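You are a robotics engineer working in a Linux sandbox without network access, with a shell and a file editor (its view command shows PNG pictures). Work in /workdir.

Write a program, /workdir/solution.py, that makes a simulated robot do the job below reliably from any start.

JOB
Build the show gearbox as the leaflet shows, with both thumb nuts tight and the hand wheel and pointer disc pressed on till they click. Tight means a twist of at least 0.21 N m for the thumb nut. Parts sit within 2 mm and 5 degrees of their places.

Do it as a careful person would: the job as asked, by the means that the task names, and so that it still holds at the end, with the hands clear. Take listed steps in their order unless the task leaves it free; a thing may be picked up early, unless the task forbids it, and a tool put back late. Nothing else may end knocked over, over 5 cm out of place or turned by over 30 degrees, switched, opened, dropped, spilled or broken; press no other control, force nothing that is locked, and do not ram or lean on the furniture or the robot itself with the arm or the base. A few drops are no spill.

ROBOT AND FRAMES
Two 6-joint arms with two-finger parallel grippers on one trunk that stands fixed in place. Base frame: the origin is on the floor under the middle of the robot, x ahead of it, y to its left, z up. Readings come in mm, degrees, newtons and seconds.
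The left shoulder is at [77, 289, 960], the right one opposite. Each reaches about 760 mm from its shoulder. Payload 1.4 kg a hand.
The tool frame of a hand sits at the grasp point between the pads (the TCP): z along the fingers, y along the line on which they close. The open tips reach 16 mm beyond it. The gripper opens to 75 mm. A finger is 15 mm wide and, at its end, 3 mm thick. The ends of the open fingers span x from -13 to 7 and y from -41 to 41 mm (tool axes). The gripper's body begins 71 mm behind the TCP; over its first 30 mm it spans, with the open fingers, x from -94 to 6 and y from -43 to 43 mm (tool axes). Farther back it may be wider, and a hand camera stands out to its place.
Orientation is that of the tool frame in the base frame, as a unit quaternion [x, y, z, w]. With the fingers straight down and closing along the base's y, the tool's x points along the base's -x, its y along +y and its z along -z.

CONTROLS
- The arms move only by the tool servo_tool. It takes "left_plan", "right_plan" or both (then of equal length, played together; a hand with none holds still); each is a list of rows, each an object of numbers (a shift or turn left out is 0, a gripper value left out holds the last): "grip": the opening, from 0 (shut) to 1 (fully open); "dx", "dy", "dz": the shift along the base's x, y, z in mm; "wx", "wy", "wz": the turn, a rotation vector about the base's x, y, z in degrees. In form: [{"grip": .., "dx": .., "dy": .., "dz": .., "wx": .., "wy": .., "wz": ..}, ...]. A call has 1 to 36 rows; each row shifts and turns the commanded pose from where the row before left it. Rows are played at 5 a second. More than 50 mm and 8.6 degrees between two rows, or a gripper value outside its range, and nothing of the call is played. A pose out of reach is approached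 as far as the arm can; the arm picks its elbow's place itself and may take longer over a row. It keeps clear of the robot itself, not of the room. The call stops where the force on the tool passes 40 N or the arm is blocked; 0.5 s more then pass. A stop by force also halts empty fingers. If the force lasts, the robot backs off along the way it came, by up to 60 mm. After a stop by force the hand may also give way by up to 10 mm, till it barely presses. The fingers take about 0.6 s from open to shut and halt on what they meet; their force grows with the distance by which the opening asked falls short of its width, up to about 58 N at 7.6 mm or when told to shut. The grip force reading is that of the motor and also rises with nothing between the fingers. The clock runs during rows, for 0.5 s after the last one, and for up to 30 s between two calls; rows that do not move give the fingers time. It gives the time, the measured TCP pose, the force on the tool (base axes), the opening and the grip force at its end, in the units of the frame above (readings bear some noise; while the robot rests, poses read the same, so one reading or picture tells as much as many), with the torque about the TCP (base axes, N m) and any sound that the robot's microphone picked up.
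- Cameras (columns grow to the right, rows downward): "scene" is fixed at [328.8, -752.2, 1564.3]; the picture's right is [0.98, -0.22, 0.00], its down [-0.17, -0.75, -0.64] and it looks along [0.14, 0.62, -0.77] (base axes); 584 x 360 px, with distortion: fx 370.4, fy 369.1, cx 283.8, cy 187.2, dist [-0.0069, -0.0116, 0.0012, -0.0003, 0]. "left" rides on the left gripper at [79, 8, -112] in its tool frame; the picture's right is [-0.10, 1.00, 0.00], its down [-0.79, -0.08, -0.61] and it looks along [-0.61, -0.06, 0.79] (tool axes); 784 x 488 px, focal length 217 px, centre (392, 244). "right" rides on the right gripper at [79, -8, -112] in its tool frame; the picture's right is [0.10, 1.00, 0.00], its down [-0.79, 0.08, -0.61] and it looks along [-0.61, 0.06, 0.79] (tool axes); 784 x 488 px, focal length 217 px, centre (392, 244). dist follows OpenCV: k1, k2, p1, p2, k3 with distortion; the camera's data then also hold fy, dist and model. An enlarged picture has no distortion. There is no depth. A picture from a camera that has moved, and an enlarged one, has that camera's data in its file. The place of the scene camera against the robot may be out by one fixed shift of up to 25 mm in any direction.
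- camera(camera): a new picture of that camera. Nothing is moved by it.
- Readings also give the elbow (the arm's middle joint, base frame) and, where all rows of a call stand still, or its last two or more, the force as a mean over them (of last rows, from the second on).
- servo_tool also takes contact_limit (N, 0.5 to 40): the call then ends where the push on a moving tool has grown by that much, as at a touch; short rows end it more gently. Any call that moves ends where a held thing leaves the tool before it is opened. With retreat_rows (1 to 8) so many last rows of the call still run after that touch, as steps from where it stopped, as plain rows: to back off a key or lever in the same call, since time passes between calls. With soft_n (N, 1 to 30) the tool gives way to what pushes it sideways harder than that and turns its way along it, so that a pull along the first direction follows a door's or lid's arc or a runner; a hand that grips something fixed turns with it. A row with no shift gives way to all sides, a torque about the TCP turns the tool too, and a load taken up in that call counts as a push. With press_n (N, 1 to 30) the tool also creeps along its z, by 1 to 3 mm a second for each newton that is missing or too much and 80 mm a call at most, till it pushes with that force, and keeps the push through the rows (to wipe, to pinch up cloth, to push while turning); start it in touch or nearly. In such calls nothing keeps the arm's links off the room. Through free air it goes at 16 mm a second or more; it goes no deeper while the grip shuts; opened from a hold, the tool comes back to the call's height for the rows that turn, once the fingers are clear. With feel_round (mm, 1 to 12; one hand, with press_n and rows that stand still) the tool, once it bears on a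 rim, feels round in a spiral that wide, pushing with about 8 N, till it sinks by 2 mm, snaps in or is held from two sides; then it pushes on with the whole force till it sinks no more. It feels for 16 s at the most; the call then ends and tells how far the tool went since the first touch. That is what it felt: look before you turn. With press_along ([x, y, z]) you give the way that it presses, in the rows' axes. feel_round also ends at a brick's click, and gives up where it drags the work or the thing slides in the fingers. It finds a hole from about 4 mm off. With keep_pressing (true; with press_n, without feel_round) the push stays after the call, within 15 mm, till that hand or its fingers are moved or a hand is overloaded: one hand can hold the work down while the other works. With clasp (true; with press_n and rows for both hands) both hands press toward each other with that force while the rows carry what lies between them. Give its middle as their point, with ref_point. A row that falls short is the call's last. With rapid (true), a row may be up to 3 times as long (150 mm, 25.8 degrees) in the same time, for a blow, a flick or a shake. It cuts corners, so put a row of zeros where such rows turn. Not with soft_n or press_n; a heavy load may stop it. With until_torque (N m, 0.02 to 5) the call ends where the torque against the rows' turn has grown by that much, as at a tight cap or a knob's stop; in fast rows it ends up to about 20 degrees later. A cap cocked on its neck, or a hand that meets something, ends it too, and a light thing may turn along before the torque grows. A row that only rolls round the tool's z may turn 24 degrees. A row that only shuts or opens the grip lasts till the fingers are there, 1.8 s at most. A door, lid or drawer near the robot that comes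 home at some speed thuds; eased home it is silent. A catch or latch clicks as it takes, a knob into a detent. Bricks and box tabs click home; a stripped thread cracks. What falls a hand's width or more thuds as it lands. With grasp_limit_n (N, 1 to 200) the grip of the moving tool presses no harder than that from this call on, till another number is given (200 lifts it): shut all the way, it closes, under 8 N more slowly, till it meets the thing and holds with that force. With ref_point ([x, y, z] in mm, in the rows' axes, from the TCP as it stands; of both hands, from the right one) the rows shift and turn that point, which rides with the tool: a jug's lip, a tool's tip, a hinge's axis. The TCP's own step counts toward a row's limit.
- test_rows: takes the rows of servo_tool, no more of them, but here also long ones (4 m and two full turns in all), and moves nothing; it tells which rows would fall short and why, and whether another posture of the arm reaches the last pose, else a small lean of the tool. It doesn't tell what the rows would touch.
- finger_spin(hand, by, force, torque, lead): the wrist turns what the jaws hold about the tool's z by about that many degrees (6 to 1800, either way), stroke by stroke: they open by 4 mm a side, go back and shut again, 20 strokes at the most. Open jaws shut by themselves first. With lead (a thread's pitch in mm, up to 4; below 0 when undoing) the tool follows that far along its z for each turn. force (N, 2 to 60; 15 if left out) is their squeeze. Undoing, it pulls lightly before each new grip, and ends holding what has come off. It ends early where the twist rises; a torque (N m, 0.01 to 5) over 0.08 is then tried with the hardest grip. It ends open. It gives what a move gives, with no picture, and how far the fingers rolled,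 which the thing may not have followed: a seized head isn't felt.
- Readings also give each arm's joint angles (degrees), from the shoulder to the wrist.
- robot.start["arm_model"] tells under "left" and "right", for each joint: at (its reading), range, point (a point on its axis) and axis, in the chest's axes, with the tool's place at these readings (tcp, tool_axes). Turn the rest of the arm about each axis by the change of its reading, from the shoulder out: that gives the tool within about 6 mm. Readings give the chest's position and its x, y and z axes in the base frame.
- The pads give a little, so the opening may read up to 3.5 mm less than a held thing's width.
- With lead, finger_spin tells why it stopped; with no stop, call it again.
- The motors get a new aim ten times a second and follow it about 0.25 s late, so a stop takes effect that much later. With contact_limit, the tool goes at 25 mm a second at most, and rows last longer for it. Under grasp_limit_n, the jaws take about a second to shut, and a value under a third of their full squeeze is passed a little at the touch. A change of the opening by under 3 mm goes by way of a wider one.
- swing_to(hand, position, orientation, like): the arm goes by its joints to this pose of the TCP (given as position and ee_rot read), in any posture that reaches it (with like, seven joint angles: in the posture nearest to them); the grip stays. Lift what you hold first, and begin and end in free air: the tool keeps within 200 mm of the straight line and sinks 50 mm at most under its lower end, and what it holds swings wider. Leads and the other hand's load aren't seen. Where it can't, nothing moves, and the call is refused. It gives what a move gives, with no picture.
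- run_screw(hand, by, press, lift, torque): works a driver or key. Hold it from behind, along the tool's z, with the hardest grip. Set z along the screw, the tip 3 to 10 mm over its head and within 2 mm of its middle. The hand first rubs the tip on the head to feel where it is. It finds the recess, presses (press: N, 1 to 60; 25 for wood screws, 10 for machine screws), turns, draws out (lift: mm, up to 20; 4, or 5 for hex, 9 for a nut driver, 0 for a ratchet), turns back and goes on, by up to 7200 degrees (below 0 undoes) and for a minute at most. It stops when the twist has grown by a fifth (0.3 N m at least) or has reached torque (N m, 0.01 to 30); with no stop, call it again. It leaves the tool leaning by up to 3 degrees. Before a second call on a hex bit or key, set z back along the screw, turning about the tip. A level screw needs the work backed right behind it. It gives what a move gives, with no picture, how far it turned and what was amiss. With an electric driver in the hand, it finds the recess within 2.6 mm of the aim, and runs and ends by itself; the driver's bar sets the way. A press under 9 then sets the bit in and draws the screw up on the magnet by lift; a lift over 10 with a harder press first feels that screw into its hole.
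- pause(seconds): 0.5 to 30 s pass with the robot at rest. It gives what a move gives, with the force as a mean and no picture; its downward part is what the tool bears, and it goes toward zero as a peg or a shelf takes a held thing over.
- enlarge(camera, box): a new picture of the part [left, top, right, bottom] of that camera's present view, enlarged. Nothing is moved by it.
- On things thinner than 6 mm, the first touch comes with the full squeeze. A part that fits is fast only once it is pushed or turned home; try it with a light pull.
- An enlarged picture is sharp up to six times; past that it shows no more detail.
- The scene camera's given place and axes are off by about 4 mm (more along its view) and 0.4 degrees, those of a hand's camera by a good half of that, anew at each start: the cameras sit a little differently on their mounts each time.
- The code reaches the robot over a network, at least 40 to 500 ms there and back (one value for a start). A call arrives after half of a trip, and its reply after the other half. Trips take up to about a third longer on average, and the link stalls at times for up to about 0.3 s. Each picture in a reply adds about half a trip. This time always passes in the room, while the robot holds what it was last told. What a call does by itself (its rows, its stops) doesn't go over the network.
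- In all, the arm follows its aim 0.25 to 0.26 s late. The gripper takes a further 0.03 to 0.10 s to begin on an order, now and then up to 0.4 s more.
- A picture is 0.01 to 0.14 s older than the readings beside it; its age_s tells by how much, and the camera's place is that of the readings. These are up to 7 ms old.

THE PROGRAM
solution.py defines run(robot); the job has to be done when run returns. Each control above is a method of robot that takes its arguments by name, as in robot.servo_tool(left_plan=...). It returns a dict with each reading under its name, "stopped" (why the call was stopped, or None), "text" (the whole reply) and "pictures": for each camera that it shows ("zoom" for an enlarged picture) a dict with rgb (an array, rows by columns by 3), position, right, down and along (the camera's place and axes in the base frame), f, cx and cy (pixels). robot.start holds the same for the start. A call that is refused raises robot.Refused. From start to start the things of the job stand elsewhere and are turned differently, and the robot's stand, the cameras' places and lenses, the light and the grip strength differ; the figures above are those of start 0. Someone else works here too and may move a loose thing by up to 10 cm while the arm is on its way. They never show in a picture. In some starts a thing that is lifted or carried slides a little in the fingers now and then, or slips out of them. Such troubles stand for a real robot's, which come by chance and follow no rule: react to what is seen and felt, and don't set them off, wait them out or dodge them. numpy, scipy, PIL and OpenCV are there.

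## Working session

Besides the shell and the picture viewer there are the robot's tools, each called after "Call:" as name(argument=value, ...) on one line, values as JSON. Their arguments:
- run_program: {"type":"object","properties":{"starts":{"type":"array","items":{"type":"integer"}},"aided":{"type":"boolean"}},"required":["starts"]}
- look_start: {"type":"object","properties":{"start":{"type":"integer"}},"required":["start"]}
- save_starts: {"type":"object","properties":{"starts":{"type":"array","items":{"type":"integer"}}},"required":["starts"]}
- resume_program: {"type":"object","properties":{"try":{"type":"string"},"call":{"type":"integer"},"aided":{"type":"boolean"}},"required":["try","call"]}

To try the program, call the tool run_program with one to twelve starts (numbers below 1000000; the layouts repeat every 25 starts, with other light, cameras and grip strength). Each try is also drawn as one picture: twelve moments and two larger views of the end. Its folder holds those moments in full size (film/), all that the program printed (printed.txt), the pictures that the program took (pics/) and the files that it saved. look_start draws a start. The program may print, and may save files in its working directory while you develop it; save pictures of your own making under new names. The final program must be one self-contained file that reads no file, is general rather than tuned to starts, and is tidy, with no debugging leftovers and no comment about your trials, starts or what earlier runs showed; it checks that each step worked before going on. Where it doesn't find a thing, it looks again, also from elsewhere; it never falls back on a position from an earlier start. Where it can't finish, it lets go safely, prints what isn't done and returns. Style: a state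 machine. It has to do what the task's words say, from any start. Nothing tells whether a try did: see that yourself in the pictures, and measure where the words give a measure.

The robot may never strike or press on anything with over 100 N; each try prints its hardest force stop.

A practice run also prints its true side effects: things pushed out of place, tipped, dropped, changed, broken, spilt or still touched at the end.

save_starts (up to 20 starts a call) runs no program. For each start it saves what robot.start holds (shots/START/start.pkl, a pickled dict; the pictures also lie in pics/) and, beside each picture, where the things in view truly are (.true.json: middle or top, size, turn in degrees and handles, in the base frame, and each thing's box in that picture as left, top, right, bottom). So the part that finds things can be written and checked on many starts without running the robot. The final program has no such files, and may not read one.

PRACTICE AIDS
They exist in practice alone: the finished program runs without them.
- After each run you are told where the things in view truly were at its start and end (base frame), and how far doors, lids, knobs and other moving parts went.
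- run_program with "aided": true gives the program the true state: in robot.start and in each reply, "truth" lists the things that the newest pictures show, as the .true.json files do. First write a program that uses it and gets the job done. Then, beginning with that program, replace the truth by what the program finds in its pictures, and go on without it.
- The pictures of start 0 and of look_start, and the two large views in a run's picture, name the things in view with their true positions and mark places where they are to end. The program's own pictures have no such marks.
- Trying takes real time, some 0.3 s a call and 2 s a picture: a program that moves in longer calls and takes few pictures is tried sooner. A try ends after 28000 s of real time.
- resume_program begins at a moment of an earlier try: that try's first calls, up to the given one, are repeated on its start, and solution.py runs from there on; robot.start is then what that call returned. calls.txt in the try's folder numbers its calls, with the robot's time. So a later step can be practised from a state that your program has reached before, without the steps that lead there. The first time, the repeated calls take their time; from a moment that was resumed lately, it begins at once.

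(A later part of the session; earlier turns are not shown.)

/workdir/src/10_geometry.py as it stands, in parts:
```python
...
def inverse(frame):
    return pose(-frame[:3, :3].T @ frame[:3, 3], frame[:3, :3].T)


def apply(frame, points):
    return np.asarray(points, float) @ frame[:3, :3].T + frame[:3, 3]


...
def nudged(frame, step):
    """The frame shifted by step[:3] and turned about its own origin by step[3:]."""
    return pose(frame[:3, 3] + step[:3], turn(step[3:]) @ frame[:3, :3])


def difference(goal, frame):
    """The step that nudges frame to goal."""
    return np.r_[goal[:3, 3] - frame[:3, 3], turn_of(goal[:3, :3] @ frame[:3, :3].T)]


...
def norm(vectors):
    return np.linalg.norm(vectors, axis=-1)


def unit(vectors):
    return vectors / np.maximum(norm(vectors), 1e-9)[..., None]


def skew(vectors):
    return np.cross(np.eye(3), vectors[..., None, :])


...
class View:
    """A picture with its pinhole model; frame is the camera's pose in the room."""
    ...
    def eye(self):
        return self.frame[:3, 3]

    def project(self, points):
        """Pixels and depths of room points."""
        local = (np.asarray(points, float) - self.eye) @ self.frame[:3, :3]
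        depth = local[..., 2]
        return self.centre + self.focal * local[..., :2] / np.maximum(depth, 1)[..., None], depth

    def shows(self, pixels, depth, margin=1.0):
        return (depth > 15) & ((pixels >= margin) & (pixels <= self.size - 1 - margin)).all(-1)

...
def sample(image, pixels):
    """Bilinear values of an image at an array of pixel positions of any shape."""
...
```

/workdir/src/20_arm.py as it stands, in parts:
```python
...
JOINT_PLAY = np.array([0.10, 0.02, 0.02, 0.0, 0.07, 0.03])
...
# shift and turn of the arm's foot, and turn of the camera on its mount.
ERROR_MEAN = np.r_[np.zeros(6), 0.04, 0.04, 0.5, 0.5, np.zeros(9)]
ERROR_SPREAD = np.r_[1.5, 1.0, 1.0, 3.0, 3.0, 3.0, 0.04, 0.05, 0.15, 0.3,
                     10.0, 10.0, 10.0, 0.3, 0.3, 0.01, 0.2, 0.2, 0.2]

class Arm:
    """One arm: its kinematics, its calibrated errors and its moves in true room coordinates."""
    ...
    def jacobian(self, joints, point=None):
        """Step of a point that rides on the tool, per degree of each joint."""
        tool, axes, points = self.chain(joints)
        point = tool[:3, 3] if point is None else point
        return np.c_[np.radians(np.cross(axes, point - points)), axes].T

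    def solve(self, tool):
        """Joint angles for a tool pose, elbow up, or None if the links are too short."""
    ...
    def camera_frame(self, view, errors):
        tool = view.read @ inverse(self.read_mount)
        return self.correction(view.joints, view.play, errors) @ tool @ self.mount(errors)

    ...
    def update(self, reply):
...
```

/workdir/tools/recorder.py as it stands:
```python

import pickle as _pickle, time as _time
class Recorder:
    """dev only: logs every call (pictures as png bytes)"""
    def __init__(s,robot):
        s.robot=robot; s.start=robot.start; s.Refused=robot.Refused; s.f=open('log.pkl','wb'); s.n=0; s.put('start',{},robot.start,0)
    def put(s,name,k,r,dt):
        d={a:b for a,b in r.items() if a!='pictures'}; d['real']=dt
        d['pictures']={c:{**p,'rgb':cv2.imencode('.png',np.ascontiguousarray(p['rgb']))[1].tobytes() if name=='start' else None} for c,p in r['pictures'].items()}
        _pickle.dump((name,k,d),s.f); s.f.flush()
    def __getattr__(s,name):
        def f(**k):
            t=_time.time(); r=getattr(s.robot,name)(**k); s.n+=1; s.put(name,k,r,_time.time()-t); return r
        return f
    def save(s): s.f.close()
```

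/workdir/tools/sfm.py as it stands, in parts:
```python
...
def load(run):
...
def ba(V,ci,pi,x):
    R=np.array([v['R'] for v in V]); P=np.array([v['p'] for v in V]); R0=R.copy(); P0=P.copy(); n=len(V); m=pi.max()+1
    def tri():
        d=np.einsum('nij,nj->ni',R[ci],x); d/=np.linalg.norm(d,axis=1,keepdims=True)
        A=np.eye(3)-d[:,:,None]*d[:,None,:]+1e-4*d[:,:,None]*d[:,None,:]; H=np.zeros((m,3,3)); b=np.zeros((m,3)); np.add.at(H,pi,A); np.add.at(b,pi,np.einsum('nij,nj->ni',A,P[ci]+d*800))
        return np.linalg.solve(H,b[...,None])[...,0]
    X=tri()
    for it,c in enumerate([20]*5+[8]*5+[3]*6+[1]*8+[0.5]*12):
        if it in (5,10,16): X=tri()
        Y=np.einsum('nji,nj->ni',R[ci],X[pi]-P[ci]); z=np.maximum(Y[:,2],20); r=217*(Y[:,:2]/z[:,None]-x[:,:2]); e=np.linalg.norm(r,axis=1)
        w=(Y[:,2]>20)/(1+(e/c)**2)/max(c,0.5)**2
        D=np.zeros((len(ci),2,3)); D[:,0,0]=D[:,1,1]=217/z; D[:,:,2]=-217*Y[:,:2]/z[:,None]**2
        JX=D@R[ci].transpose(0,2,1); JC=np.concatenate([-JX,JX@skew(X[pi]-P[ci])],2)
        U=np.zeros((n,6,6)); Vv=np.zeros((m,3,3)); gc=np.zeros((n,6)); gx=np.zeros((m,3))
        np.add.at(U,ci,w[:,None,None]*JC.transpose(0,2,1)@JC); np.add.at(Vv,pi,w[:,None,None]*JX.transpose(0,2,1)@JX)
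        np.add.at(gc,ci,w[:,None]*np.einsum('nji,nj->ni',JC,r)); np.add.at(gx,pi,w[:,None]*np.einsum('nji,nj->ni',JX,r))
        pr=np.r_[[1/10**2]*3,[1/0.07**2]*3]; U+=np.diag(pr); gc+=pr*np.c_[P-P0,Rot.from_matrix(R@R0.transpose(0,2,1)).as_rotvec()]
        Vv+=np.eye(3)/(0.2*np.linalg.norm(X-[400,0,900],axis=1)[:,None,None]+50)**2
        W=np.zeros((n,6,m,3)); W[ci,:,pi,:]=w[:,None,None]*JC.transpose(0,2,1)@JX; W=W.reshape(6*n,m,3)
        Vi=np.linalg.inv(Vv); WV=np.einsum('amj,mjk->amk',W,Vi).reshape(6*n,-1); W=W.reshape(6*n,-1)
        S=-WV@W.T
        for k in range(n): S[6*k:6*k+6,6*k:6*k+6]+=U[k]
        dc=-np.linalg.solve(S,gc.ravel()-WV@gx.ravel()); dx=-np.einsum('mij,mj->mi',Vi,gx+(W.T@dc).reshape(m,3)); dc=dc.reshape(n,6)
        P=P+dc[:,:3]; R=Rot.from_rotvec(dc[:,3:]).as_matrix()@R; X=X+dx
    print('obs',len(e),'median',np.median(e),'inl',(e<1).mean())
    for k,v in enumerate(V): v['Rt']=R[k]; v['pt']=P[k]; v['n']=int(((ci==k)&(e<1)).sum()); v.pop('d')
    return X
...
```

Call:
run_program(starts=[0,1,2,4,5,7,9], aided=true)

```text
start 0: the program ran to its end; ended at 73 s after 53 calls; force stops 0; side effects: none; picture: runs/007_start0/film.png
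truly, at the start (base frame, mm): steel shaft middle [525.0, 181.0, 774.0], turned -100.0 degrees; steel shaft middle [518.0, 142.0, 774.0], turned -100.0 degrees; steel shaft middle [511.0, 103.0, 774.0], turned -100.0 degrees; steel shaft middle [503.0, 63.0, 774.0], turned -100.0 degrees; input pinion middle [602.0, 95.0, 772.0], turned 93.0 degrees; double gear middle [603.0, -136.0, 752.0], turned 166.0 degrees; double gear middle [402.0, 268.0, 752.0], turned -122.0 degrees; output gear middle [344.0, -463.0, 759.0], turned -119.0 degrees; short spacer middle [606.0, -10.0, 746.0], turned -148.0 degrees; short spacer middle [701.0, 115.0, 746.0], turned 83.0 degrees; long spacer middle [402.0, 75.0, 752.0], turned 120.0 degrees; bridge plate middle [299.0, -217.0, 755.0], turned -100.0 degrees; pillar middle [469.0, -304.0, 759.0], turned 117.0 degrees; flanged bush middle [351.0, -47.0, 747.0], turned 76.0 degrees; pillar middle [482.0, -426.0, 759.0], turned 78.0 degrees; flanged bush middle [496.0, -371.0, 747.0], turned 105.0 degrees
truly, at the end (base frame, mm): steel shaft middle [518.0, 142.0, 774.0], turned -100.0 degrees; steel shaft middle [511.0, 103.0, 774.0], turned -100.0 degrees; steel shaft middle [503.0, 63.0, 774.0], turned -100.0 degrees; input pinion middle [602.0, 95.0, 772.0], turned 93.0 degrees; double gear middle [603.0, -136.0, 752.0], turned 166.0 degrees; double gear middle [402.0, 268.0, 752.0], turned -122.0 degrees; output gear middle [344.0, -463.0, 759.0], turned -119.0 degrees; short spacer middle [606.0, -10.0, 746.0], turned -148.0 degrees; short spacer middle [701.0, 115.0, 746.0], turned 83.0 degrees; long spacer middle [402.0, 75.0, 752.0], turned 120.0 degrees; bridge plate middle [299.0, -217.0, 755.0], turned -100.0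 degrees; pillar middle [469.0, -304.0, 759.0], turned 117.0 degrees; flanged bush middle [351.0, -47.0, 747.0], turned 76.0 degrees; pillar middle [482.0, -426.0, 759.0], turned 78.0 degrees; flanged bush middle [496.0, -371.0, 747.0], turned 105.0 degrees; thumb nut middle [580.0, -64.0, 747.0], turned -14.0 degrees

start 1: the program ran to its end; ended at 72 s after 53 calls; force stops 0; side effects: none; picture: runs/007_start1/film.png
truly, at the start (base frame, mm): steel shaft middle [422.0, 103.0, 774.0], turned -108.0 degrees; steel shaft middle [410.0, 65.0, 774.0], turned -108.0 degrees; steel shaft middle [398.0, 27.0, 774.0], turned -108.0 degrees; steel shaft middle [385.0, -11.0, 774.0], turned -108.0 degrees; input pinion middle [273.0, 223.0, 772.0], turned 102.0 degrees; double gear middle [326.0, -588.0, 752.0], turned -56.0 degrees; double gear middle [437.0, 211.0, 752.0], turned -113.0 degrees; output gear middle [520.0, -562.0, 759.0], turned 93.0 degrees; short spacer middle [306.0, 26.0, 746.0], turned 174.0 degrees; short spacer middle [282.0, -35.0, 746.0], turned -89.0 degrees; long spacer middle [249.0, -232.0, 752.0], turned 40.0 degrees; bridge plate middle [315.0, -190.0, 755.0], turned -90.0 degrees; pillar middle [370.0, -79.0, 759.0], turned 27.0 degrees; flanged bush middle [273.0, -351.0, 747.0], turned -135.0 degrees; pillar middle [361.0, -402.0, 759.0], turned -22.0 degrees; flanged bush middle [539.0, -126.0, 747.0], turned 59.0 degrees
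truly, at the end (base frame, mm): steel shaft middle [410.0, 65.0, 774.0], turned -108.0 degrees; steel shaft middle [398.0, 27.0, 774.0], turned -108.0 degrees; steel shaft middle [385.0, -11.0, 774.0], turned -108.0 degrees; input pinion middle [273.0, 223.0, 772.0], turned 102.0 degrees; double gear middle [326.0, -588.0, 752.0], turned -56.0 degrees; output gear middle [520.0, -562.0, 759.0], turned 93.0 degrees; short spacer middle [306.0, 26.0, 746.0], turned 174.0 degrees; short spacer middle [282.0, -35.0, 746.0], turned -89.0 degrees; long spacer middle [249.0, -232.0, 752.0], turned 40.0 degrees; bridge plate middle [315.0, -190.0, 755.0], turned -90.0 degrees; pillar middle [370.0, -79.0, 759.0], turned 27.0 degrees; flanged bush middle [273.0, -351.0, 747.0], turned -135.0 degrees; pillar middle [361.0, -402.0, 759.0], turned -22.0 degrees; flanged bush middle [539.0, -126.0, 747.0], turned 59.0 degrees; thumb nut middle [579.0, -243.0, 747.0], turned 124.0 degrees; thumb nut middle [601.0, -384.0, 747.0], turned 148.0 degrees

start 2: the program ran to its end; ended at 65 s after 53 calls; force stops 0; side effects: none; picture: runs/007_start2/film.png
truly, at the start (base frame, mm): steel shaft middle [551.0, 242.0, 774.0], turned -94.0 degrees; steel shaft middle [548.0, 202.0, 774.0], turned -94.0 degrees; steel shaft middle [545.0, 162.0, 774.0], turned -94.0 degrees; steel shaft middle [542.0, 122.0, 774.0], turned -94.0 degrees; input pinion middle [479.0, 272.0, 772.0], turned -53.0 degrees; double gear middle [414.0, -501.0, 752.0], turned 120.0 degrees; double gear middle [382.0, 197.0, 752.0], turned 14.0 degrees; output gear middle [402.0, -280.0, 759.0], turned -143.0 degrees; short spacer middle [624.0, 266.0, 746.0], turned -75.0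 degrees; short spacer middle [593.0, -106.0, 746.0], turned -24.0 degrees; long spacer middle [540.0, -114.0, 752.0], turned -80.0 degrees; bridge plate middle [315.0, -90.0, 755.0], turned -90.0 degrees; pillar middle [259.0, -86.0, 759.0], turned -123.0 degrees; flanged bush middle [460.0, -364.0, 747.0], turned -67.0 degrees; pillar middle [531.0, -437.0, 759.0], turned -145.0 degrees; flanged bush middle [380.0, -160.0, 747.0], turned 12.0 degrees
truly, at the end (base frame, mm): steel shaft middle [542.0, 122.0, 774.0], turned -94.0 degrees; double gear middle [414.0, -501.0, 752.0], turned 120.0 degrees; output gear middle [402.0, -280.0, 759.0], turned -143.0 degrees; short spacer middle [593.0, -106.0, 746.0], turned -24.0 degrees; long spacer middle [540.0, -114.0, 752.0], turned -80.0 degrees; bridge plate middle [315.0, -90.0, 755.0], turned -90.0 degrees; pillar middle [259.0, -86.0, 759.0], turned -123.0 degrees; flanged bush middle [460.0, -364.0, 747.0], turned -67.0 degrees; pillar middle [531.0, -437.0, 759.0], turned -145.0 degrees; flanged bush middle [380.0, -160.0, 747.0], turned 12.0 degrees; thumb nut middle [561.0, 40.0, 747.0], turned -151.0 degrees; thumb nut middle [372.0, -52.0, 747.0], turned 131.0 degrees; hand wheel middle [595.0, -208.0, 760.0], turned 94.0 degrees; pointer disc middle [569.0, -315.0, 750.0], turned -78.0 degrees; bridge rest middle [315.0, -90.0, 746.0], turned -90.0 degrees

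start 4: the program ran to its end; ended at 84 s after 53 calls; force stops 0; side effects: none; picture: runs/007_start4/film.png
truly, at the start (base frame, mm): steel shaft middle [657.0, 108.0, 774.0], turned -119.0 degrees; steel shaft middle [638.0, 73.0, 774.0], turned -119.0 degrees; steel shaft middle [619.0, 38.0, 774.0], turned -119.0 degrees; steel shaft middle [599.0, 3.0, 774.0], turned -119.0 degrees; input pinion middle [503.0, 264.0, 772.0], turned -81.0 degrees; double gear middle [324.0, -531.0, 752.0], turned 138.0 degrees; double gear middle [464.0, 165.0, 752.0], turned -4.0 degrees; output gear middle [530.0, -358.0, 759.0], turned -104.0 degrees; short spacer middle [317.0, 154.0, 746.0], turned 67.0 degrees; short spacer middle [490.0, 100.0, 746.0], turned 94.0 degrees; long spacer middle [653.0, -143.0, 752.0], turned -96.0 degrees; bridge plate middle [292.0, -88.0, 755.0], turned -95.0 degrees; pillar middle [294.0, -377.0, 759.0], turned -46.0 degrees; flanged bush middle [311.0, -325.0, 747.0], turned -149.0 degrees; pillar middle [322.0, -249.0, 759.0], turned 159.0 degrees; flanged bush middle [377.0, -139.0, 747.0], turned -12.0 degrees
truly, at the end (base frame, mm): steel shaft middle [657.0, 108.0, 774.0], turned -119.0 degrees; steel shaft middle [638.0, 73.0, 774.0], turned -119.0 degrees; steel shaft middle [619.0, 38.0, 774.0], turned -119.0 degrees; steel shaft middle [599.0, 3.0, 774.0], turned -119.0 degrees; input pinion middle [503.0, 264.0, 772.0], turned -81.0 degrees; double gear middle [324.0, -531.0, 752.0], turned 138.0 degrees; double gear middle [464.0, 165.0, 752.0], turned -4.0 degrees; output gear middle [530.0, -358.0, 759.0], turned -104.0 degrees; short spacer middle [317.0, 154.0, 746.0], turned 67.0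 degrees; short spacer middle [490.0, 100.0, 746.0], turned 94.0 degrees; long spacer middle [653.0, -143.0, 752.0], turned -96.0 degrees; bridge plate middle [292.0, -88.0, 755.0], turned -95.0 degrees; pillar middle [294.0, -377.0, 759.0], turned -46.0 degrees; flanged bush middle [311.0, -325.0, 747.0], turned -149.0 degrees; pillar middle [322.0, -249.0, 759.0], turned 159.0 degrees; flanged bush middle [377.0, -139.0, 747.0], turned -12.0 degrees

start 5: the program ran to its end; ended at 76 s after 53 calls; force stops 0; side effects: none; picture: runs/007_start5/film.png
truly, at the start (base frame, mm): steel shaft middle [514.0, 78.0, 774.0], turned -62.0 degrees; steel shaft middle [533.0, 42.0, 774.0], turned -62.0 degrees; steel shaft middle [552.0, 7.0, 774.0], turned -62.0 degrees; steel shaft middle [570.0, -28.0, 774.0], turned -62.0 degrees; input pinion middle [204.0, -184.0, 772.0], turned 89.0 degrees; double gear middle [411.0, -377.0, 752.0], turned -146.0 degrees; double gear middle [433.0, 122.0, 752.0], turned -139.0 degrees; output gear middle [248.0, -551.0, 759.0], turned -29.0 degrees; short spacer middle [306.0, 12.0, 746.0], turned 20.0 degrees; short spacer middle [278.0, -50.0, 746.0], turned -15.0 degrees; long spacer middle [516.0, 184.0, 752.0], turned -23.0 degrees; bridge plate middle [273.0, -211.0, 755.0], turned -93.0 degrees; pillar middle [406.0, -18.0, 759.0], turned 61.0 degrees; flanged bush middle [281.0, -461.0, 747.0], turned 90.0 degrees; pillar middle [229.0, -39.0, 759.0], turned 22.0 degrees; flanged bush middle [475.0, -471.0, 747.0], turned -161.0 degrees
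truly, at the end (base frame, mm): steel shaft middle [514.0, 78.0, 774.0], turned -62.0 degrees; steel shaft middle [533.0, 42.0, 774.0], turned -62.0 degrees; steel shaft middle [552.0, 7.0, 774.0], turned -62.0 degrees; steel shaft middle [570.0, -28.0, 774.0], turned -62.0 degrees; input pinion middle [204.0, -184.0, 772.0], turned 89.0 degrees; double gear middle [411.0, -377.0, 752.0], turned -146.0 degrees; double gear middle [433.0, 122.0, 752.0], turned -139.0 degrees; output gear middle [248.0, -551.0, 759.0], turned -29.0 degrees; short spacer middle [306.0, 12.0, 746.0], turned 20.0 degrees; short spacer middle [278.0, -50.0, 746.0], turned -15.0 degrees; long spacer middle [516.0, 184.0, 752.0], turned -23.0 degrees; bridge plate middle [273.0, -211.0, 755.0], turned -93.0 degrees; pillar middle [406.0, -18.0, 759.0], turned 61.0 degrees; flanged bush middle [281.0, -461.0, 747.0], turned 90.0 degrees; pillar middle [229.0, -39.0, 759.0], turned 22.0 degrees; flanged bush middle [475.0, -471.0, 747.0], turned -161.0 degrees

start 7: the program ran to its end; ended at 73 s after 53 calls; force stops 0; side effects: none; picture: runs/007_start7/film.png
truly, at the start (base frame, mm): steel shaft middle [535.0, 289.0, 774.0], turned -96.0 degrees; steel shaft middle [531.0, 249.0, 774.0], turned -96.0 degrees; steel shaft middle [527.0, 209.0, 774.0], turned -96.0 degrees; steel shaft middle [523.0, 169.0, 774.0], turned -96.0 degrees; input pinion middle [346.0, 195.0, 772.0], turned 78.0 degrees; double gear middle [352.0, -198.0, 752.0], turned -172.0 degrees; double gear middle [376.0, 281.0, 752.0], turned 86.0 degrees; output gear middle [305.0, -314.0, 759.0], turned 95.0 degrees; short spacer middle [427.0, 113.0, 746.0], turned -84.0 degrees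; short spacer middle [420.0, 358.0, 746.0], turned 63.0 degrees; long spacer middle [414.0, 174.0, 752.0], turned -22.0 degrees; bridge plate middle [363.0, -13.0, 755.0], turned -87.0 degrees; pillar middle [412.0, -315.0, 759.0], turned 166.0 degrees; flanged bush middle [256.0, -155.0, 747.0], turned 144.0 degrees; pillar middle [571.0, -258.0, 759.0], turned -65.0 degrees; flanged bush middle [319.0, -428.0, 747.0], turned 86.0 degrees
truly, at the end (base frame, mm): steel shaft middle [535.0, 289.0, 774.0], turned -96.0 degrees; steel shaft middle [531.0, 249.0, 774.0], turned -96.0 degrees; steel shaft middle [527.0, 209.0, 774.0], turned -96.0 degrees; steel shaft middle [523.0, 169.0, 774.0], turned -96.0 degrees; input pinion middle [346.0, 195.0, 772.0], turned 78.0 degrees; double gear middle [352.0, -198.0, 752.0], turned -172.0 degrees; double gear middle [376.0, 281.0, 752.0], turned 86.0 degrees; output gear middle [305.0, -314.0, 759.0], turned 95.0 degrees; short spacer middle [427.0, 113.0, 746.0], turned -84.0 degrees; short spacer middle [420.0, 358.0, 746.0], turned 63.0 degrees; long spacer middle [414.0, 174.0, 752.0], turned -22.0 degrees; bridge plate middle [363.0, -13.0, 755.0], turned -87.0 degrees; pillar middle [412.0, -315.0, 759.0], turned 166.0 degrees; flanged bush middle [256.0, -155.0, 747.0], turned 144.0 degrees; pillar middle [571.0, -258.0, 759.0], turned -65.0 degrees; flanged bush middle [319.0, -428.0, 747.0], turned 86.0 degrees

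start 9: the program ran to its end; ended at 77 s after 53 calls; force stops 0; side effects: none; picture: runs/007_start9/film.png
truly, at the start (base frame, mm): steel shaft middle [505.0, 94.0, 774.0], turned -106.0 degrees; steel shaft middle [494.0, 55.0, 774.0], turned -106.0 degrees; steel shaft middle [483.0, 17.0, 774.0], turned -106.0 degrees; steel shaft middle [472.0, -22.0, 774.0], turned -106.0 degrees; input pinion middle [644.0, -120.0, 772.0], turned 80.0 degrees; double gear middle [561.0, -316.0, 752.0], turned -15.0 degrees; double gear middle [665.0, 15.0, 752.0], turned 17.0 degrees; output gear middle [514.0, -456.0, 759.0], turned 33.0 degrees; short spacer middle [567.0, 80.0, 746.0], turned 32.0 degrees; short spacer middle [266.0, 42.0, 746.0], turned 161.0 degrees; long spacer middle [387.0, 160.0, 752.0], turned -143.0 degrees; bridge plate middle [362.0, -214.0, 755.0], turned -91.0 degrees; pillar middle [310.0, -431.0, 759.0], turned -65.0 degrees; flanged bush middle [284.0, -206.0, 747.0], turned 5.0 degrees; pillar middle [571.0, -541.0, 759.0], turned 24.0 degrees; flanged bush middle [645.0, -258.0, 747.0], turned 89.0 degrees
truly, at the end (base frame, mm): steel shaft middle [505.0, 94.0, 774.0], turned -106.0 degrees; steel shaft middle [494.0, 55.0, 774.0], turned -106.0 degrees; steel shaft middle [483.0, 17.0, 774.0], turned -106.0 degrees; steel shaft middle [472.0, -22.0, 774.0], turned -106.0 degrees; input pinion middle [644.0, -120.0, 772.0], turned 80.0 degrees; double gear middle [561.0, -316.0, 752.0], turned -15.0 degrees; double gear middle [665.0, 15.0, 752.0], turned 17.0 degrees; output gear middle [514.0, -456.0, 759.0], turned 33.0 degrees; short spacer middle [567.0, 80.0, 746.0], turned 32.0 degrees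; short spacer middle [266.0, 42.0, 746.0], turned 161.0 degrees; bridge plate middle [362.0, -214.0, 755.0], turned -91.0 degrees; pillar middle [310.0, -431.0, 759.0], turned -65.0 degrees; flanged bush middle [284.0, -206.0, 747.0], turned 5.0 degrees; pillar middle [571.0, -541.0, 759.0], turned 24.0 degrees; flanged bush middle [645.0, -258.0, 747.0], turned 89.0 degrees; thumb nut middle [562.0, -122.0, 747.0], turned 82.0 degrees
```

```bash
cd /workdir; ls -la --time-style=full-iso runs/007*/log.pkl
```

```text
-rw-r--r-- 1 agent agent 1639349 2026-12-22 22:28:34.057093368 +0000 runs/007_start0/log.pkl
-rw-r--r-- 1 agent agent 1577919 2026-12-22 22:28:33.702702814 +0000 runs/007_start1/log.pkl
-rw-r--r-- 1 agent agent 1454656 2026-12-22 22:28:50.991744110 +0000 runs/007_start2/log.pkl
-rw-r--r-- 1 agent agent 1516435 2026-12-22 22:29:06.813724017 +0000 runs/007_start4/log.pkl
-rw-r--r-- 1 agent agent 1519359 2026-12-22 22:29:04.240972728 +0000 runs/007_start5/log.pkl
-rw-r--r-- 1 agent agent 1464925 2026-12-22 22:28:30.681544633 +0000 runs/007_start7/log.pkl
-rw-r--r-- 1 agent agent 1646234 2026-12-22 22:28:35.664971522 +0000 runs/007_start9/log.pkl
```

```bash
cd /workdir
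cat > src/30_calibrate.py <<'EOF'
# ---------------------------------------------------------------- self-calibration

HAND_OUTLINE = np.array([[x, side * y, z] for side in (-1, 1) for x, y, z in
                         ((12, 46, 22), (14, 72, -62), (14, 60, -100), (-5, 40, -135))], float)


def hand_mask(view):
    """True where a whole hand-camera picture may show the hand itself."""
    mask = np.zeros(view.rgb.shape[:2], np.uint8)
    pixels = view.project(apply(view.frame @ inverse(view.arm.read_mount), HAND_OUTLINE))[0]
    cv2.fillConvexPoly(mask, cv2.convexHull(pixels.astype(np.int32)), 1)
    return mask > 0


def feature_tracks(views):
    """Spots seen in several views, as arrays of view index, track index and ideal image point."""
    sift = cv2.SIFT_create(1800, contrastThreshold=0.02, enable_precise_upscale=True)
    spots, codes = [], []
    for view in views:
        grey = cv2.cvtColor(view.rgb, cv2.COLOR_RGB2GRAY)
        found, code = sift.detectAndCompute(grey, (~hand_mask(view)).astype(np.uint8))
        spots.append((np.array([key.pt for key in found]) - view.centre) / view.focal)
        codes.append(np.sqrt(code / code.sum(1, keepdims=True)))
    parent = {}

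    def root(node):
        while parent.setdefault(node, node) != node:
            parent[node] = parent[parent[node]]
            node = parent[node]
        return node

    for a, b in itertools.combinations(range(len(views)), 2):
        if views[a].frame[:3, 2] @ views[b].frame[:3, 2] < 0.4:
            continue
        gap = 1 - codes[a] @ codes[b].T
        own = np.arange(len(gap))
        best, least, mutual = gap.argmin(1), gap.min(1), gap.argmin(0)
        gap[own, best] = 1
        good = own[(mutual[best] == own) & (least < 0.55 * gap.min(1))]
        if len(good) < 18:
            continue
        agree = cv2.findEssentialMat(spots[a][good], spots[b][best[good]], np.eye(3), cv2.RANSAC, 0.999,
                                     0.7 / views[a].focal)[1]
        if agree is not None and agree.sum() >= 16:
            for k in good[agree.ravel() > 0]:
                parent[root((a, k))] = root((b, best[k]))
    tracks = {}
    for node in list(parent):
        tracks.setdefault(root(node), []).append(node)
    tracks = [track for track in tracks.values() if 3 <= len(track) == len({view for view, _ in track})]
    return (np.array([view for track in tracks for view, _ in track], int),
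            np.array([k for k, track in enumerate(tracks) for _ in track], int),
            np.array([spots[view][k] for track in tracks for view, k in track]))


def pose_doubt(view):
    """Covariance of a hand camera's pose about the calibrated model: mostly play in the joints."""
    by_joint = view.arm.jacobian(view.joints, view.read[:3, 3]) * (0.015 + 0.6 * JOINT_PLAY)
    return by_joint @ by_joint.T + np.diag([0.15] * 3 + [0.02] * 3) ** 2


def summed(index, values, count):
    out = np.zeros((count,) + values.shape[1:])
    np.add.at(out, index, values)
    return out


def spot_equations(views, tracks, spots, scale):
    """Normal equations for the views' poses with the spots eliminated, and how to update the spots."""
    in_view, in_track, seen = tracks
    frames = np.array([view.frame for view in views])[in_view]
    arm = spots[in_track] - frames[:, :3, 3]
    local = np.einsum("nji,nj->ni", frames[:, :3, :3], arm)
    depth, focal = np.maximum(local[:, 2:], 20), views[0].focal
    miss = focal * (local[:, :2] / depth - seen)
    weight = (local[:, 2] > 20) / (scale ** 2 + norm(miss) ** 2)
    slope = np.concatenate([np.tile(np.eye(2), (len(seen), 1, 1)), -(local[:, :2] / depth)[..., None]], 2)
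    by_spot = (focal / depth)[..., None] * slope @ frames[:, :3, :3].transpose(0, 2, 1)
    by_view = np.concatenate([-by_spot, np.radians(by_spot @ skew(arm))], 2)
    spot_t, view_t = (weight[:, None, None] * part.transpose(0, 2, 1) for part in (by_spot, by_view))
    damping = np.eye(3) / (0.2 * norm(spots - views[0].eye) + 50)[:, None, None] ** 2
    spot_inverse = np.linalg.inv(summed(in_track, spot_t @ by_spot, len(spots)) + damping)
    spot_pull = summed(in_track, (spot_t @ miss[..., None])[..., 0], len(spots))
    mixed = np.zeros((len(views), 6, len(spots), 3))
    mixed[in_view, :, in_track] = view_t @ by_spot
    mixed = mixed.reshape(-1, len(spots), 3)
    reduced = np.einsum("amj,mjk->amk", mixed, spot_inverse).reshape(len(mixed), -1)
    mixed = mixed.reshape(len(mixed), -1)
    matrix = -reduced @ mixed.T
    for k, block in enumerate(summed(in_view, view_t @ by_view, len(views))):
        matrix[6 * k:6 * k + 6, 6 * k:6 * k + 6] += block
    pull = summed(in_view, (view_t @ miss[..., None])[..., 0], len(views)).ravel() - reduced @ spot_pull.ravel()

    def moved_spots(view_steps):
        return spots - np.einsum("mij,mj->mi", spot_inverse, spot_pull + (view_steps @ mixed).reshape(-1, 3))

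    return matrix, pull, moved_spots, norm(miss)


def triangulate(views, tracks):
    in_view, in_track, seen = tracks
    frames = np.array([view.frame for view in views])[in_view]
    rays = unit(np.einsum("nij,nj->ni", frames[:, :3, :3], np.c_[seen, np.ones(len(seen))]))
    across = np.eye(3) - 0.9999 * rays[:, :, None] * rays[:, None, :]
    count = in_track.max() + 1
    pull = summed(in_track, across @ (frames[:, :3, 3] + 800 * rays)[..., None], count)
    return np.linalg.solve(summed(in_track, across, count), pull)[..., 0]


def calibrate(arms, views):
    """Bundle adjustment that finds the arms' errors; gives the median miss in pixels."""
    tracks = feature_tracks(views)
    if len(tracks[0]) < 500:
        return np.inf
    poses, each = 6 * len(views), len(ERROR_MEAN)
    for scale, rounds in ((20, 4), (8, 4), (3, 4), (1, 5), (0.5, 8)):
        spots = triangulate(views, tracks)
        for _ in range(rounds):
            size = poses + each * len(arms)
            matrix, pull = np.zeros((size, size)), np.zeros(size)
            matrix[:poses, :poses], pull[:poses], moved_spots, misses = spot_equations(views, tracks, spots, scale)
            matrix[poses:, poses:] = np.diag(np.tile(ERROR_SPREAD, len(arms)) ** -2)
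            pull[poses:] = np.concatenate([(arm.errors - ERROR_MEAN) / ERROR_SPREAD ** 2 for arm in arms])
            for k, view in enumerate(views):
                arm = view.arm
                model = arm.camera_frame(view, arm.errors)
                by_error = [difference(model, arm.camera_frame(view, arm.errors + 0.01 * step)) * 100
                            for step in np.eye(each)]
                slope = np.r_[np.eye(6), by_error]
                index = np.r_[6 * k + np.arange(6), poses + each * arms.index(arm) + np.arange(each)]
                weighted = slope @ np.linalg.inv(pose_doubt(view))
                matrix[np.ix_(index, index)] += weighted @ slope.T
                pull[index] += weighted @ difference(view.frame, model)
            step = -np.linalg.solve(matrix, pull)
            spots = moved_spots(step[:poses])
            for view, part in zip(views, step[:poses].reshape(-1, 6)):
                view.frame = nudged(view.frame, part)
            for arm, part in zip(arms, step[poses:].reshape(-1, each)):
                arm.errors = arm.errors + part
    return float(np.median(misses))
EOF
cat > tools/dev.py <<'EOF'
"""offline helpers: exec(open('/workdir/tools/dev.py').read())"""
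import pickle, glob, os, sys, types, time, json
_src=''.join(open(f).read()+'\n\n' for f in sorted(glob.glob('/workdir/src/*.py')))
open('/tmp/all_src.py','w').write(_src)
exec(compile(_src,'/tmp/all_src.py','exec'))
np.set_printoptions(precision=2,suppress=True,linewidth=200)
def read_log(run,pics=True):
    out=[]; f=open(f'/workdir/runs/{run}/log.pkl','rb')
    while True:
        try: out.append(pickle.load(f))
        except Exception: break
    files=sorted([f for f in glob.glob(f'/workdir/runs/{run}/pics/*.png') if not os.path.basename(f).startswith('000_')],key=lambda f:int(os.path.basename(f).split('_')[0]))
    for n,k,r in out:
        for c,p in r.get('pictures',{}).items():
            if n=='start': p['rgb']=cv2.imdecode(np.frombuffer(p['rgb'],np.uint8),1)
            elif files:
                p['file']=files.pop(0)
                if pics: p['rgb']=cv2.imread(p['file'])[...,::-1]
    return out
def survey_views(run):
    log=read_log(run); robot=types.SimpleNamespace(start=log[0][2]); arms=[Arm(robot,s) for s in ('left','right')]; V=[]; truth={}
    for n,k,r in log:
        for t in r.get('truth',[]): truth[(t['name'],tuple(t['centre']))]=t
        for a in arms:
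            if 'left_position' in r: a.update(r)
            if a.side in r['pictures']:
                v=View(r['pictures'][a.side]); v.arm,v.joints,v.play,v.opening=a,a.joints,a.play,a.opening; v.frame=a.camera_frame(v,a.errors); V.append(v)
    return arms,V,list(truth.values())
def show(rgb,name='a'): cv2.imwrite(f'/workdir/view/{name}.png',np.ascontiguousarray(np.asarray(rgb)[...,::-1]) if np.ndim(rgb)==3 else rgb)
def tile(ims,cols):
    h=max(i.shape[0] for i in ims); w=max(i.shape[1] for i in ims); rows=-(-len(ims)//cols); M=np.zeros((rows*h,cols*w,3),np.uint8)
    for k,i in enumerate(ims):
        i=i if i.ndim==3 else np.dstack([i]*3)
        M[k//cols*h:k//cols*h+i.shape[0],k%cols*w:k%cols*w+i.shape[1]]=i
    return M
EOF
cat > /tmp/t.py <<'EOF'
exec(open('/workdir/tools/dev.py').read())
os.makedirs('cache',exist_ok=True); names={}
for s in (0,1,2,4,5,7,9):
    arms,V,truth=survey_views(f'007_start{s}'); t=time.time(); m=calibrate(arms,V); print(s,len(V),round(m,3),round(time.time()-t,1),len(truth))
    for a in arms: print('  ',a.errors)
    print('   resid',np.std([difference(v.frame,v.arm.camera_frame(v,v.arm.errors)) for v in V],0))
    pickle.dump((arms,V,truth),open(f'cache/cal{s}.pkl','wb'))
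    for t in truth: names[t['name']]=t
for k,t in names.items(): print(t)
EOF
python3 /tmp/t.py
```

```text
0 26 0.187 8.8 18
   [ 0.88 -0.06  0.16 -0.57  1.44  0.03  0.05  0.03  0.45  0.5  -3.   -1.37  4.54 -0.02 -0.32 -0.   -0.01 -0.06 -0.12]
   [ 0.16 -0.11 -0.96  3.39  1.89  0.51  0.03  0.01  0.41  0.49  2.89  1.52 -4.32 -0.03  0.32  0.    0.09  0.12 -0.07]
   resid [0.16 0.24 0.06 0.02 0.02 0.06]
1 26 0.178 10.6 28
   [ 0.38  0.69  0.21 -1.85  0.03 -1.27  0.03 -0.02  0.21  0.4  -1.5  -0.33  0.12 -0.01 -0.3  -0.    0.22 -0.13 -0.22]
   [ 0.13  0.44 -0.2   0.24  1.48 -0.47  0.03 -0.    0.32  0.39  1.18  0.72 -0.01  0.01  0.29  0.    0.21 -0.14  0.2 ]
   resid [0.2  0.32 0.07 0.02 0.01 0.08]
2 26 0.199 10.0 25
   [ 0.36 -0.36 -0.82 -3.11 -0.48  4.78  0.04 -0.01  0.2   0.52 -2.51  1.84 -6.02  0.15  0.22 -0.    0.15 -0.16 -0.05]
   [-0.22  0.14  0.52 -2.89  0.43  1.18  0.04  0.06  0.41  0.56  2.05 -1.78  6.26 -0.09 -0.22 -0.   -0.03 -0.23 -0.22]
   resid [0.09 0.16 0.07 0.02 0.02 0.04]
4 26 0.168 8.1 18
   [-0.53  0.4  -0.54  4.18  0.17  1.03  0.04  0.02  0.42  0.5   3.46 -1.71 -4.26  0.21 -0.15  0.   -0.08 -0.13  0.2 ]
   [ 0.23  1.2  -0.56  1.18 -0.16 -1.16 -0.    0.01  0.41  0.47 -3.56  1.81  4.3  -0.18  0.15  0.    0.1   0.03 -0.28]
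   resid [0.14 0.2  0.09 0.02 0.03 0.05]
5 26 0.201 8.2 17
   [-0.46  0.46 -0.38  1.33  0.5   2.42  0.05  0.01  0.41  0.51  5.4  -0.65  0.47 -0.11 -0.18  0.   -0.08 -0.21  0.07]
   [ 0.83 -1.16  0.18 -2.74  0.17 -0.03  0.08  0.07  0.45  0.72 -5.62  0.58 -0.43  0.11  0.18  0.    0.03  0.11  0.1 ]
   resid [0.17 0.26 0.09 0.03 0.03 0.06]
7 26 0.197 9.3 16
   [ 0.58  0.49 -0.24 -0.46  1.15 -0.25  0.07  0.07  0.59  0.78 -4.14 -0.66 -0.28 -0.05 -0.29 -0.   -0.11 -0.08 -0.01]
   [-0.37  0.53  0.31  1.29 -0.41  1.75  0.04  0.06  0.48  0.59  3.71  0.6   0.64  0.05  0.29 -0.   -0.22  0.1   0.08]
   resid [0.13 0.21 0.05 0.03 0.03 0.05]
9 26 0.182 8.4 17
   [-0.53  0.25  0.3   1.79 -1.93 -0.89  0.05 -0.01  0.26  0.43  4.18  3.7  -1.81 -0.07  0.02  0.   -0.26 -0.28  0.01]
   [ 0.43  0.24  0.02  0.73  0.44  1.79  0.05  0.05  0.51  0.6  -4.18 -3.7   1.84  0.09 -0.02  0.    0.05 -0.11  0.1 ]
   resid [0.11 0.12 0.09 0.02 0.02 0.04]
{'name': 'steel shaft', 'centre': [472.0, -22.0, 774.0], 'size': [8.0, 8.0, 58.0], 'yaw': -106.0, 'tilt': 0, 'foot_top_z': [745.0, 803.0]}
{'name': 'input pinion', 'centre': [644.0, -120.0, 772.0], 'size': [31.0, 32.0, 64.0], 'yaw': 80.0, 'tilt': 0, 'foot_top_z': [740.0, 804.0]}
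{'name': 'double gear', 'centre': [665.0, 15.0, 752.0], 'size': [57.0, 57.0, 24.0], 'yaw': 17.0, 'tilt': 0, 'foot_top_z': [740.0, 764.0]}
{'name': 'output gear', 'centre': [514.0, -456.0, 759.0], 'size': [57.0, 57.0, 39.0], 'yaw': 33.0, 'tilt': 0, 'foot_top_z': [740.0, 779.0]}
{'name': 'short spacer', 'centre': [266.0, 42.0, 746.0], 'size': [16.0, 15.0, 12.0], 'yaw': 161.0, 'tilt': 0, 'foot_top_z': [740.0, 752.0]}
{'name': 'long spacer', 'centre': [387.0, 160.0, 752.0], 'size': [16.0, 15.0, 25.0], 'yaw': -143.0, 'tilt': 0, 'foot_top_z': [740.0, 765.0]}
{'name': 'bridge plate', 'centre': [362.0, -214.0, 755.0], 'size': [244.0, 36.0, 6.0], 'yaw': -91.0, 'tilt': 0, 'foot_top_z': [752.0, 758.0]}
{'name': 'pillar', 'centre': [571.0, -541.0, 759.0], 'size': [20.0, 19.0, 38.0], 'yaw': 24.0, 'tilt': 0, 'foot_top_z': [740.0, 778.0]}
{'name': 'flanged bush', 'centre': [645.0, -258.0, 747.0], 'size': [28.0, 28.0, 14.0], 'yaw': 89.0, 'tilt': 0, 'foot_top_z': [740.0, 753.0]}
{'name': 'thumb nut', 'centre': [562.0, -122.0, 747.0], 'size': [28.0, 28.0, 15.0], 'yaw': 82.0, 'tilt': 0, 'foot_top_z': [740.0, 755.0]}
{'name': 'hand wheel', 'centre': [595.0, -208.0, 760.0], 'size': [52.0, 52.0, 40.0], 'yaw': 94.0, 'tilt': 0, 'foot_top_z': [740.0, 780.0]}
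{'name': 'pointer disc', 'centre': [569.0, -315.0, 750.0], 'size': [42.0, 42.0, 19.0], 'yaw': -78.0, 'tilt': 0, 'foot_top_z': [740.0, 759.0]}
{'name': 'bridge rest', 'centre': [315.0, -90.0, 746.0], 'size': [180.0, 50.0, 12.0], 'yaw': -90.0, 'tilt': 0, 'foot_top_z': [740.0, 752.0]}
{'name': 'gearbox base', 'centre': [455.0, -90.0, 776.0], 'size': [250.0, 90.0, 73.0], 'yaw': -90.0, 'tilt': 0, 'foot_top_z': [740.0, 813.0]}
{'name': 'pallet plate', 'centre': [455.0, 750.0, 767.0], 'size': [206.0, 135.0, 37.0], 'yaw': -90.0, 'tilt': 0, 'foot_top_z': [748.0, 785.0]}
{'name': 'pen pot', 'centre': [830.0, -450.0, 789.0], 'size': [80.0, 80.0, 98.0], 'yaw': -70.0, 'tilt': 0, 'foot_top_z': [740.0, 838.0]}
{'name': 'locating pin', 'centre': [330.0, 620.0, 766.0], 'size': [12.0, 12.0, 37.0], 'yaw': -90.0, 'tilt': 0, 'foot_top_z': [748.0, 785.0]}
{'name': 'screw holder', 'centre': [330.0, 600.0, 749.0], 'size': [150.0, 36.0, 18.0], 'yaw': -90.0, 'tilt': 0, 'foot_top_z': [740.0, 758.0]}
{'name': 'shaft holder', 'centre': [404.0, 46.0, 751.0], 'size': [150.0, 40.0, 22.0], 'yaw': -108.0, 'tilt': 0, 'foot_top_z': [740.0, 762.0]}
{'name': 'socket screw', 'centre': [330.0, 440.0, 758.0], 'size': [10.0, 10.0, 26.0], 'yaw': -90.0, 'tilt': 0, 'foot_top_z': [745.0, 771.0]}
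```

```bash
cd /workdir; sed -i 's/10.0, 10.0, 10.0, 0.3, 0.3, 0.01, 0.2, 0.2, 0.2/10.0, 10.0, 10.0, 0.7, 0.7, 0.01, 0.2, 0.2, 0.2/; s/np.zeros(6), 0.04, 0.04, 0.5, 0.5/np.zeros(6), 0.04, 0.03, 0.42, 0.5/' src/20_arm.py
cat > /tmp/t2.py <<'EOF'
exec(open('/workdir/tools/dev.py').read())
ims=[]
for s in (0,5,9):
    arms,V,truth=pickle.load(open(f'cache/cal{s}.pkl','rb'))
    X,Y=np.meshgrid(np.arange(780,130,-1.5),np.arange(480,-680,-1.5),indexing='ij')
    for z in (740,754):
        P=np.stack([X,Y,0*X+z],-1); S=[]
        for v in V:
            px,d=v.project(P); ok=v.shows(px,d)&(sample(hand_mask(v).astype(np.uint8),px)==0)&(unit(v.eye-P)[...,2]>0.45)
            c=sample(v.rgb,px).astype(np.float32); c[~ok]=np.nan; S.append(c)
        ims.append(np.nan_to_num(np.nanmedian(S,0)).astype(np.uint8))
show(tile(ims,2))
EOF
python3 /tmp/t.py | grep -A2 '^[0-9]' | cut -c1-150 | head -9; python3 /tmp/t2.py 2>/dev/null
```

```text
0 26 0.186 12.2 18
   [ 0.88 -0.03  0.21 -0.61  1.45  0.04  0.05  0.03  0.43  0.49 -3.   -1.36  4.1  -0.1  -0.35 -0.   -0.01 -0.05 -0.12]
   [ 0.16 -0.14 -0.93  3.4   1.89  0.51  0.03  0.01  0.39  0.48  2.89  1.51 -3.91 -0.12  0.33  0.    0.09  0.11 -0.07]
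--
1 26 0.179 16.7 28
   [ 0.38  0.71  0.25 -1.9   0.04 -1.27  0.03 -0.02  0.19  0.39 -1.5  -0.34  0.16 -0.01 -0.32 -0.    0.22 -0.11 -0.22]
   [ 0.13  0.42 -0.18  0.24  1.49 -0.47  0.03 -0.01  0.3   0.39  1.19  0.73 -0.03  0.    0.3   0.    0.21 -0.15  0.2 ]
--
2 26 0.199 14.1 25
```

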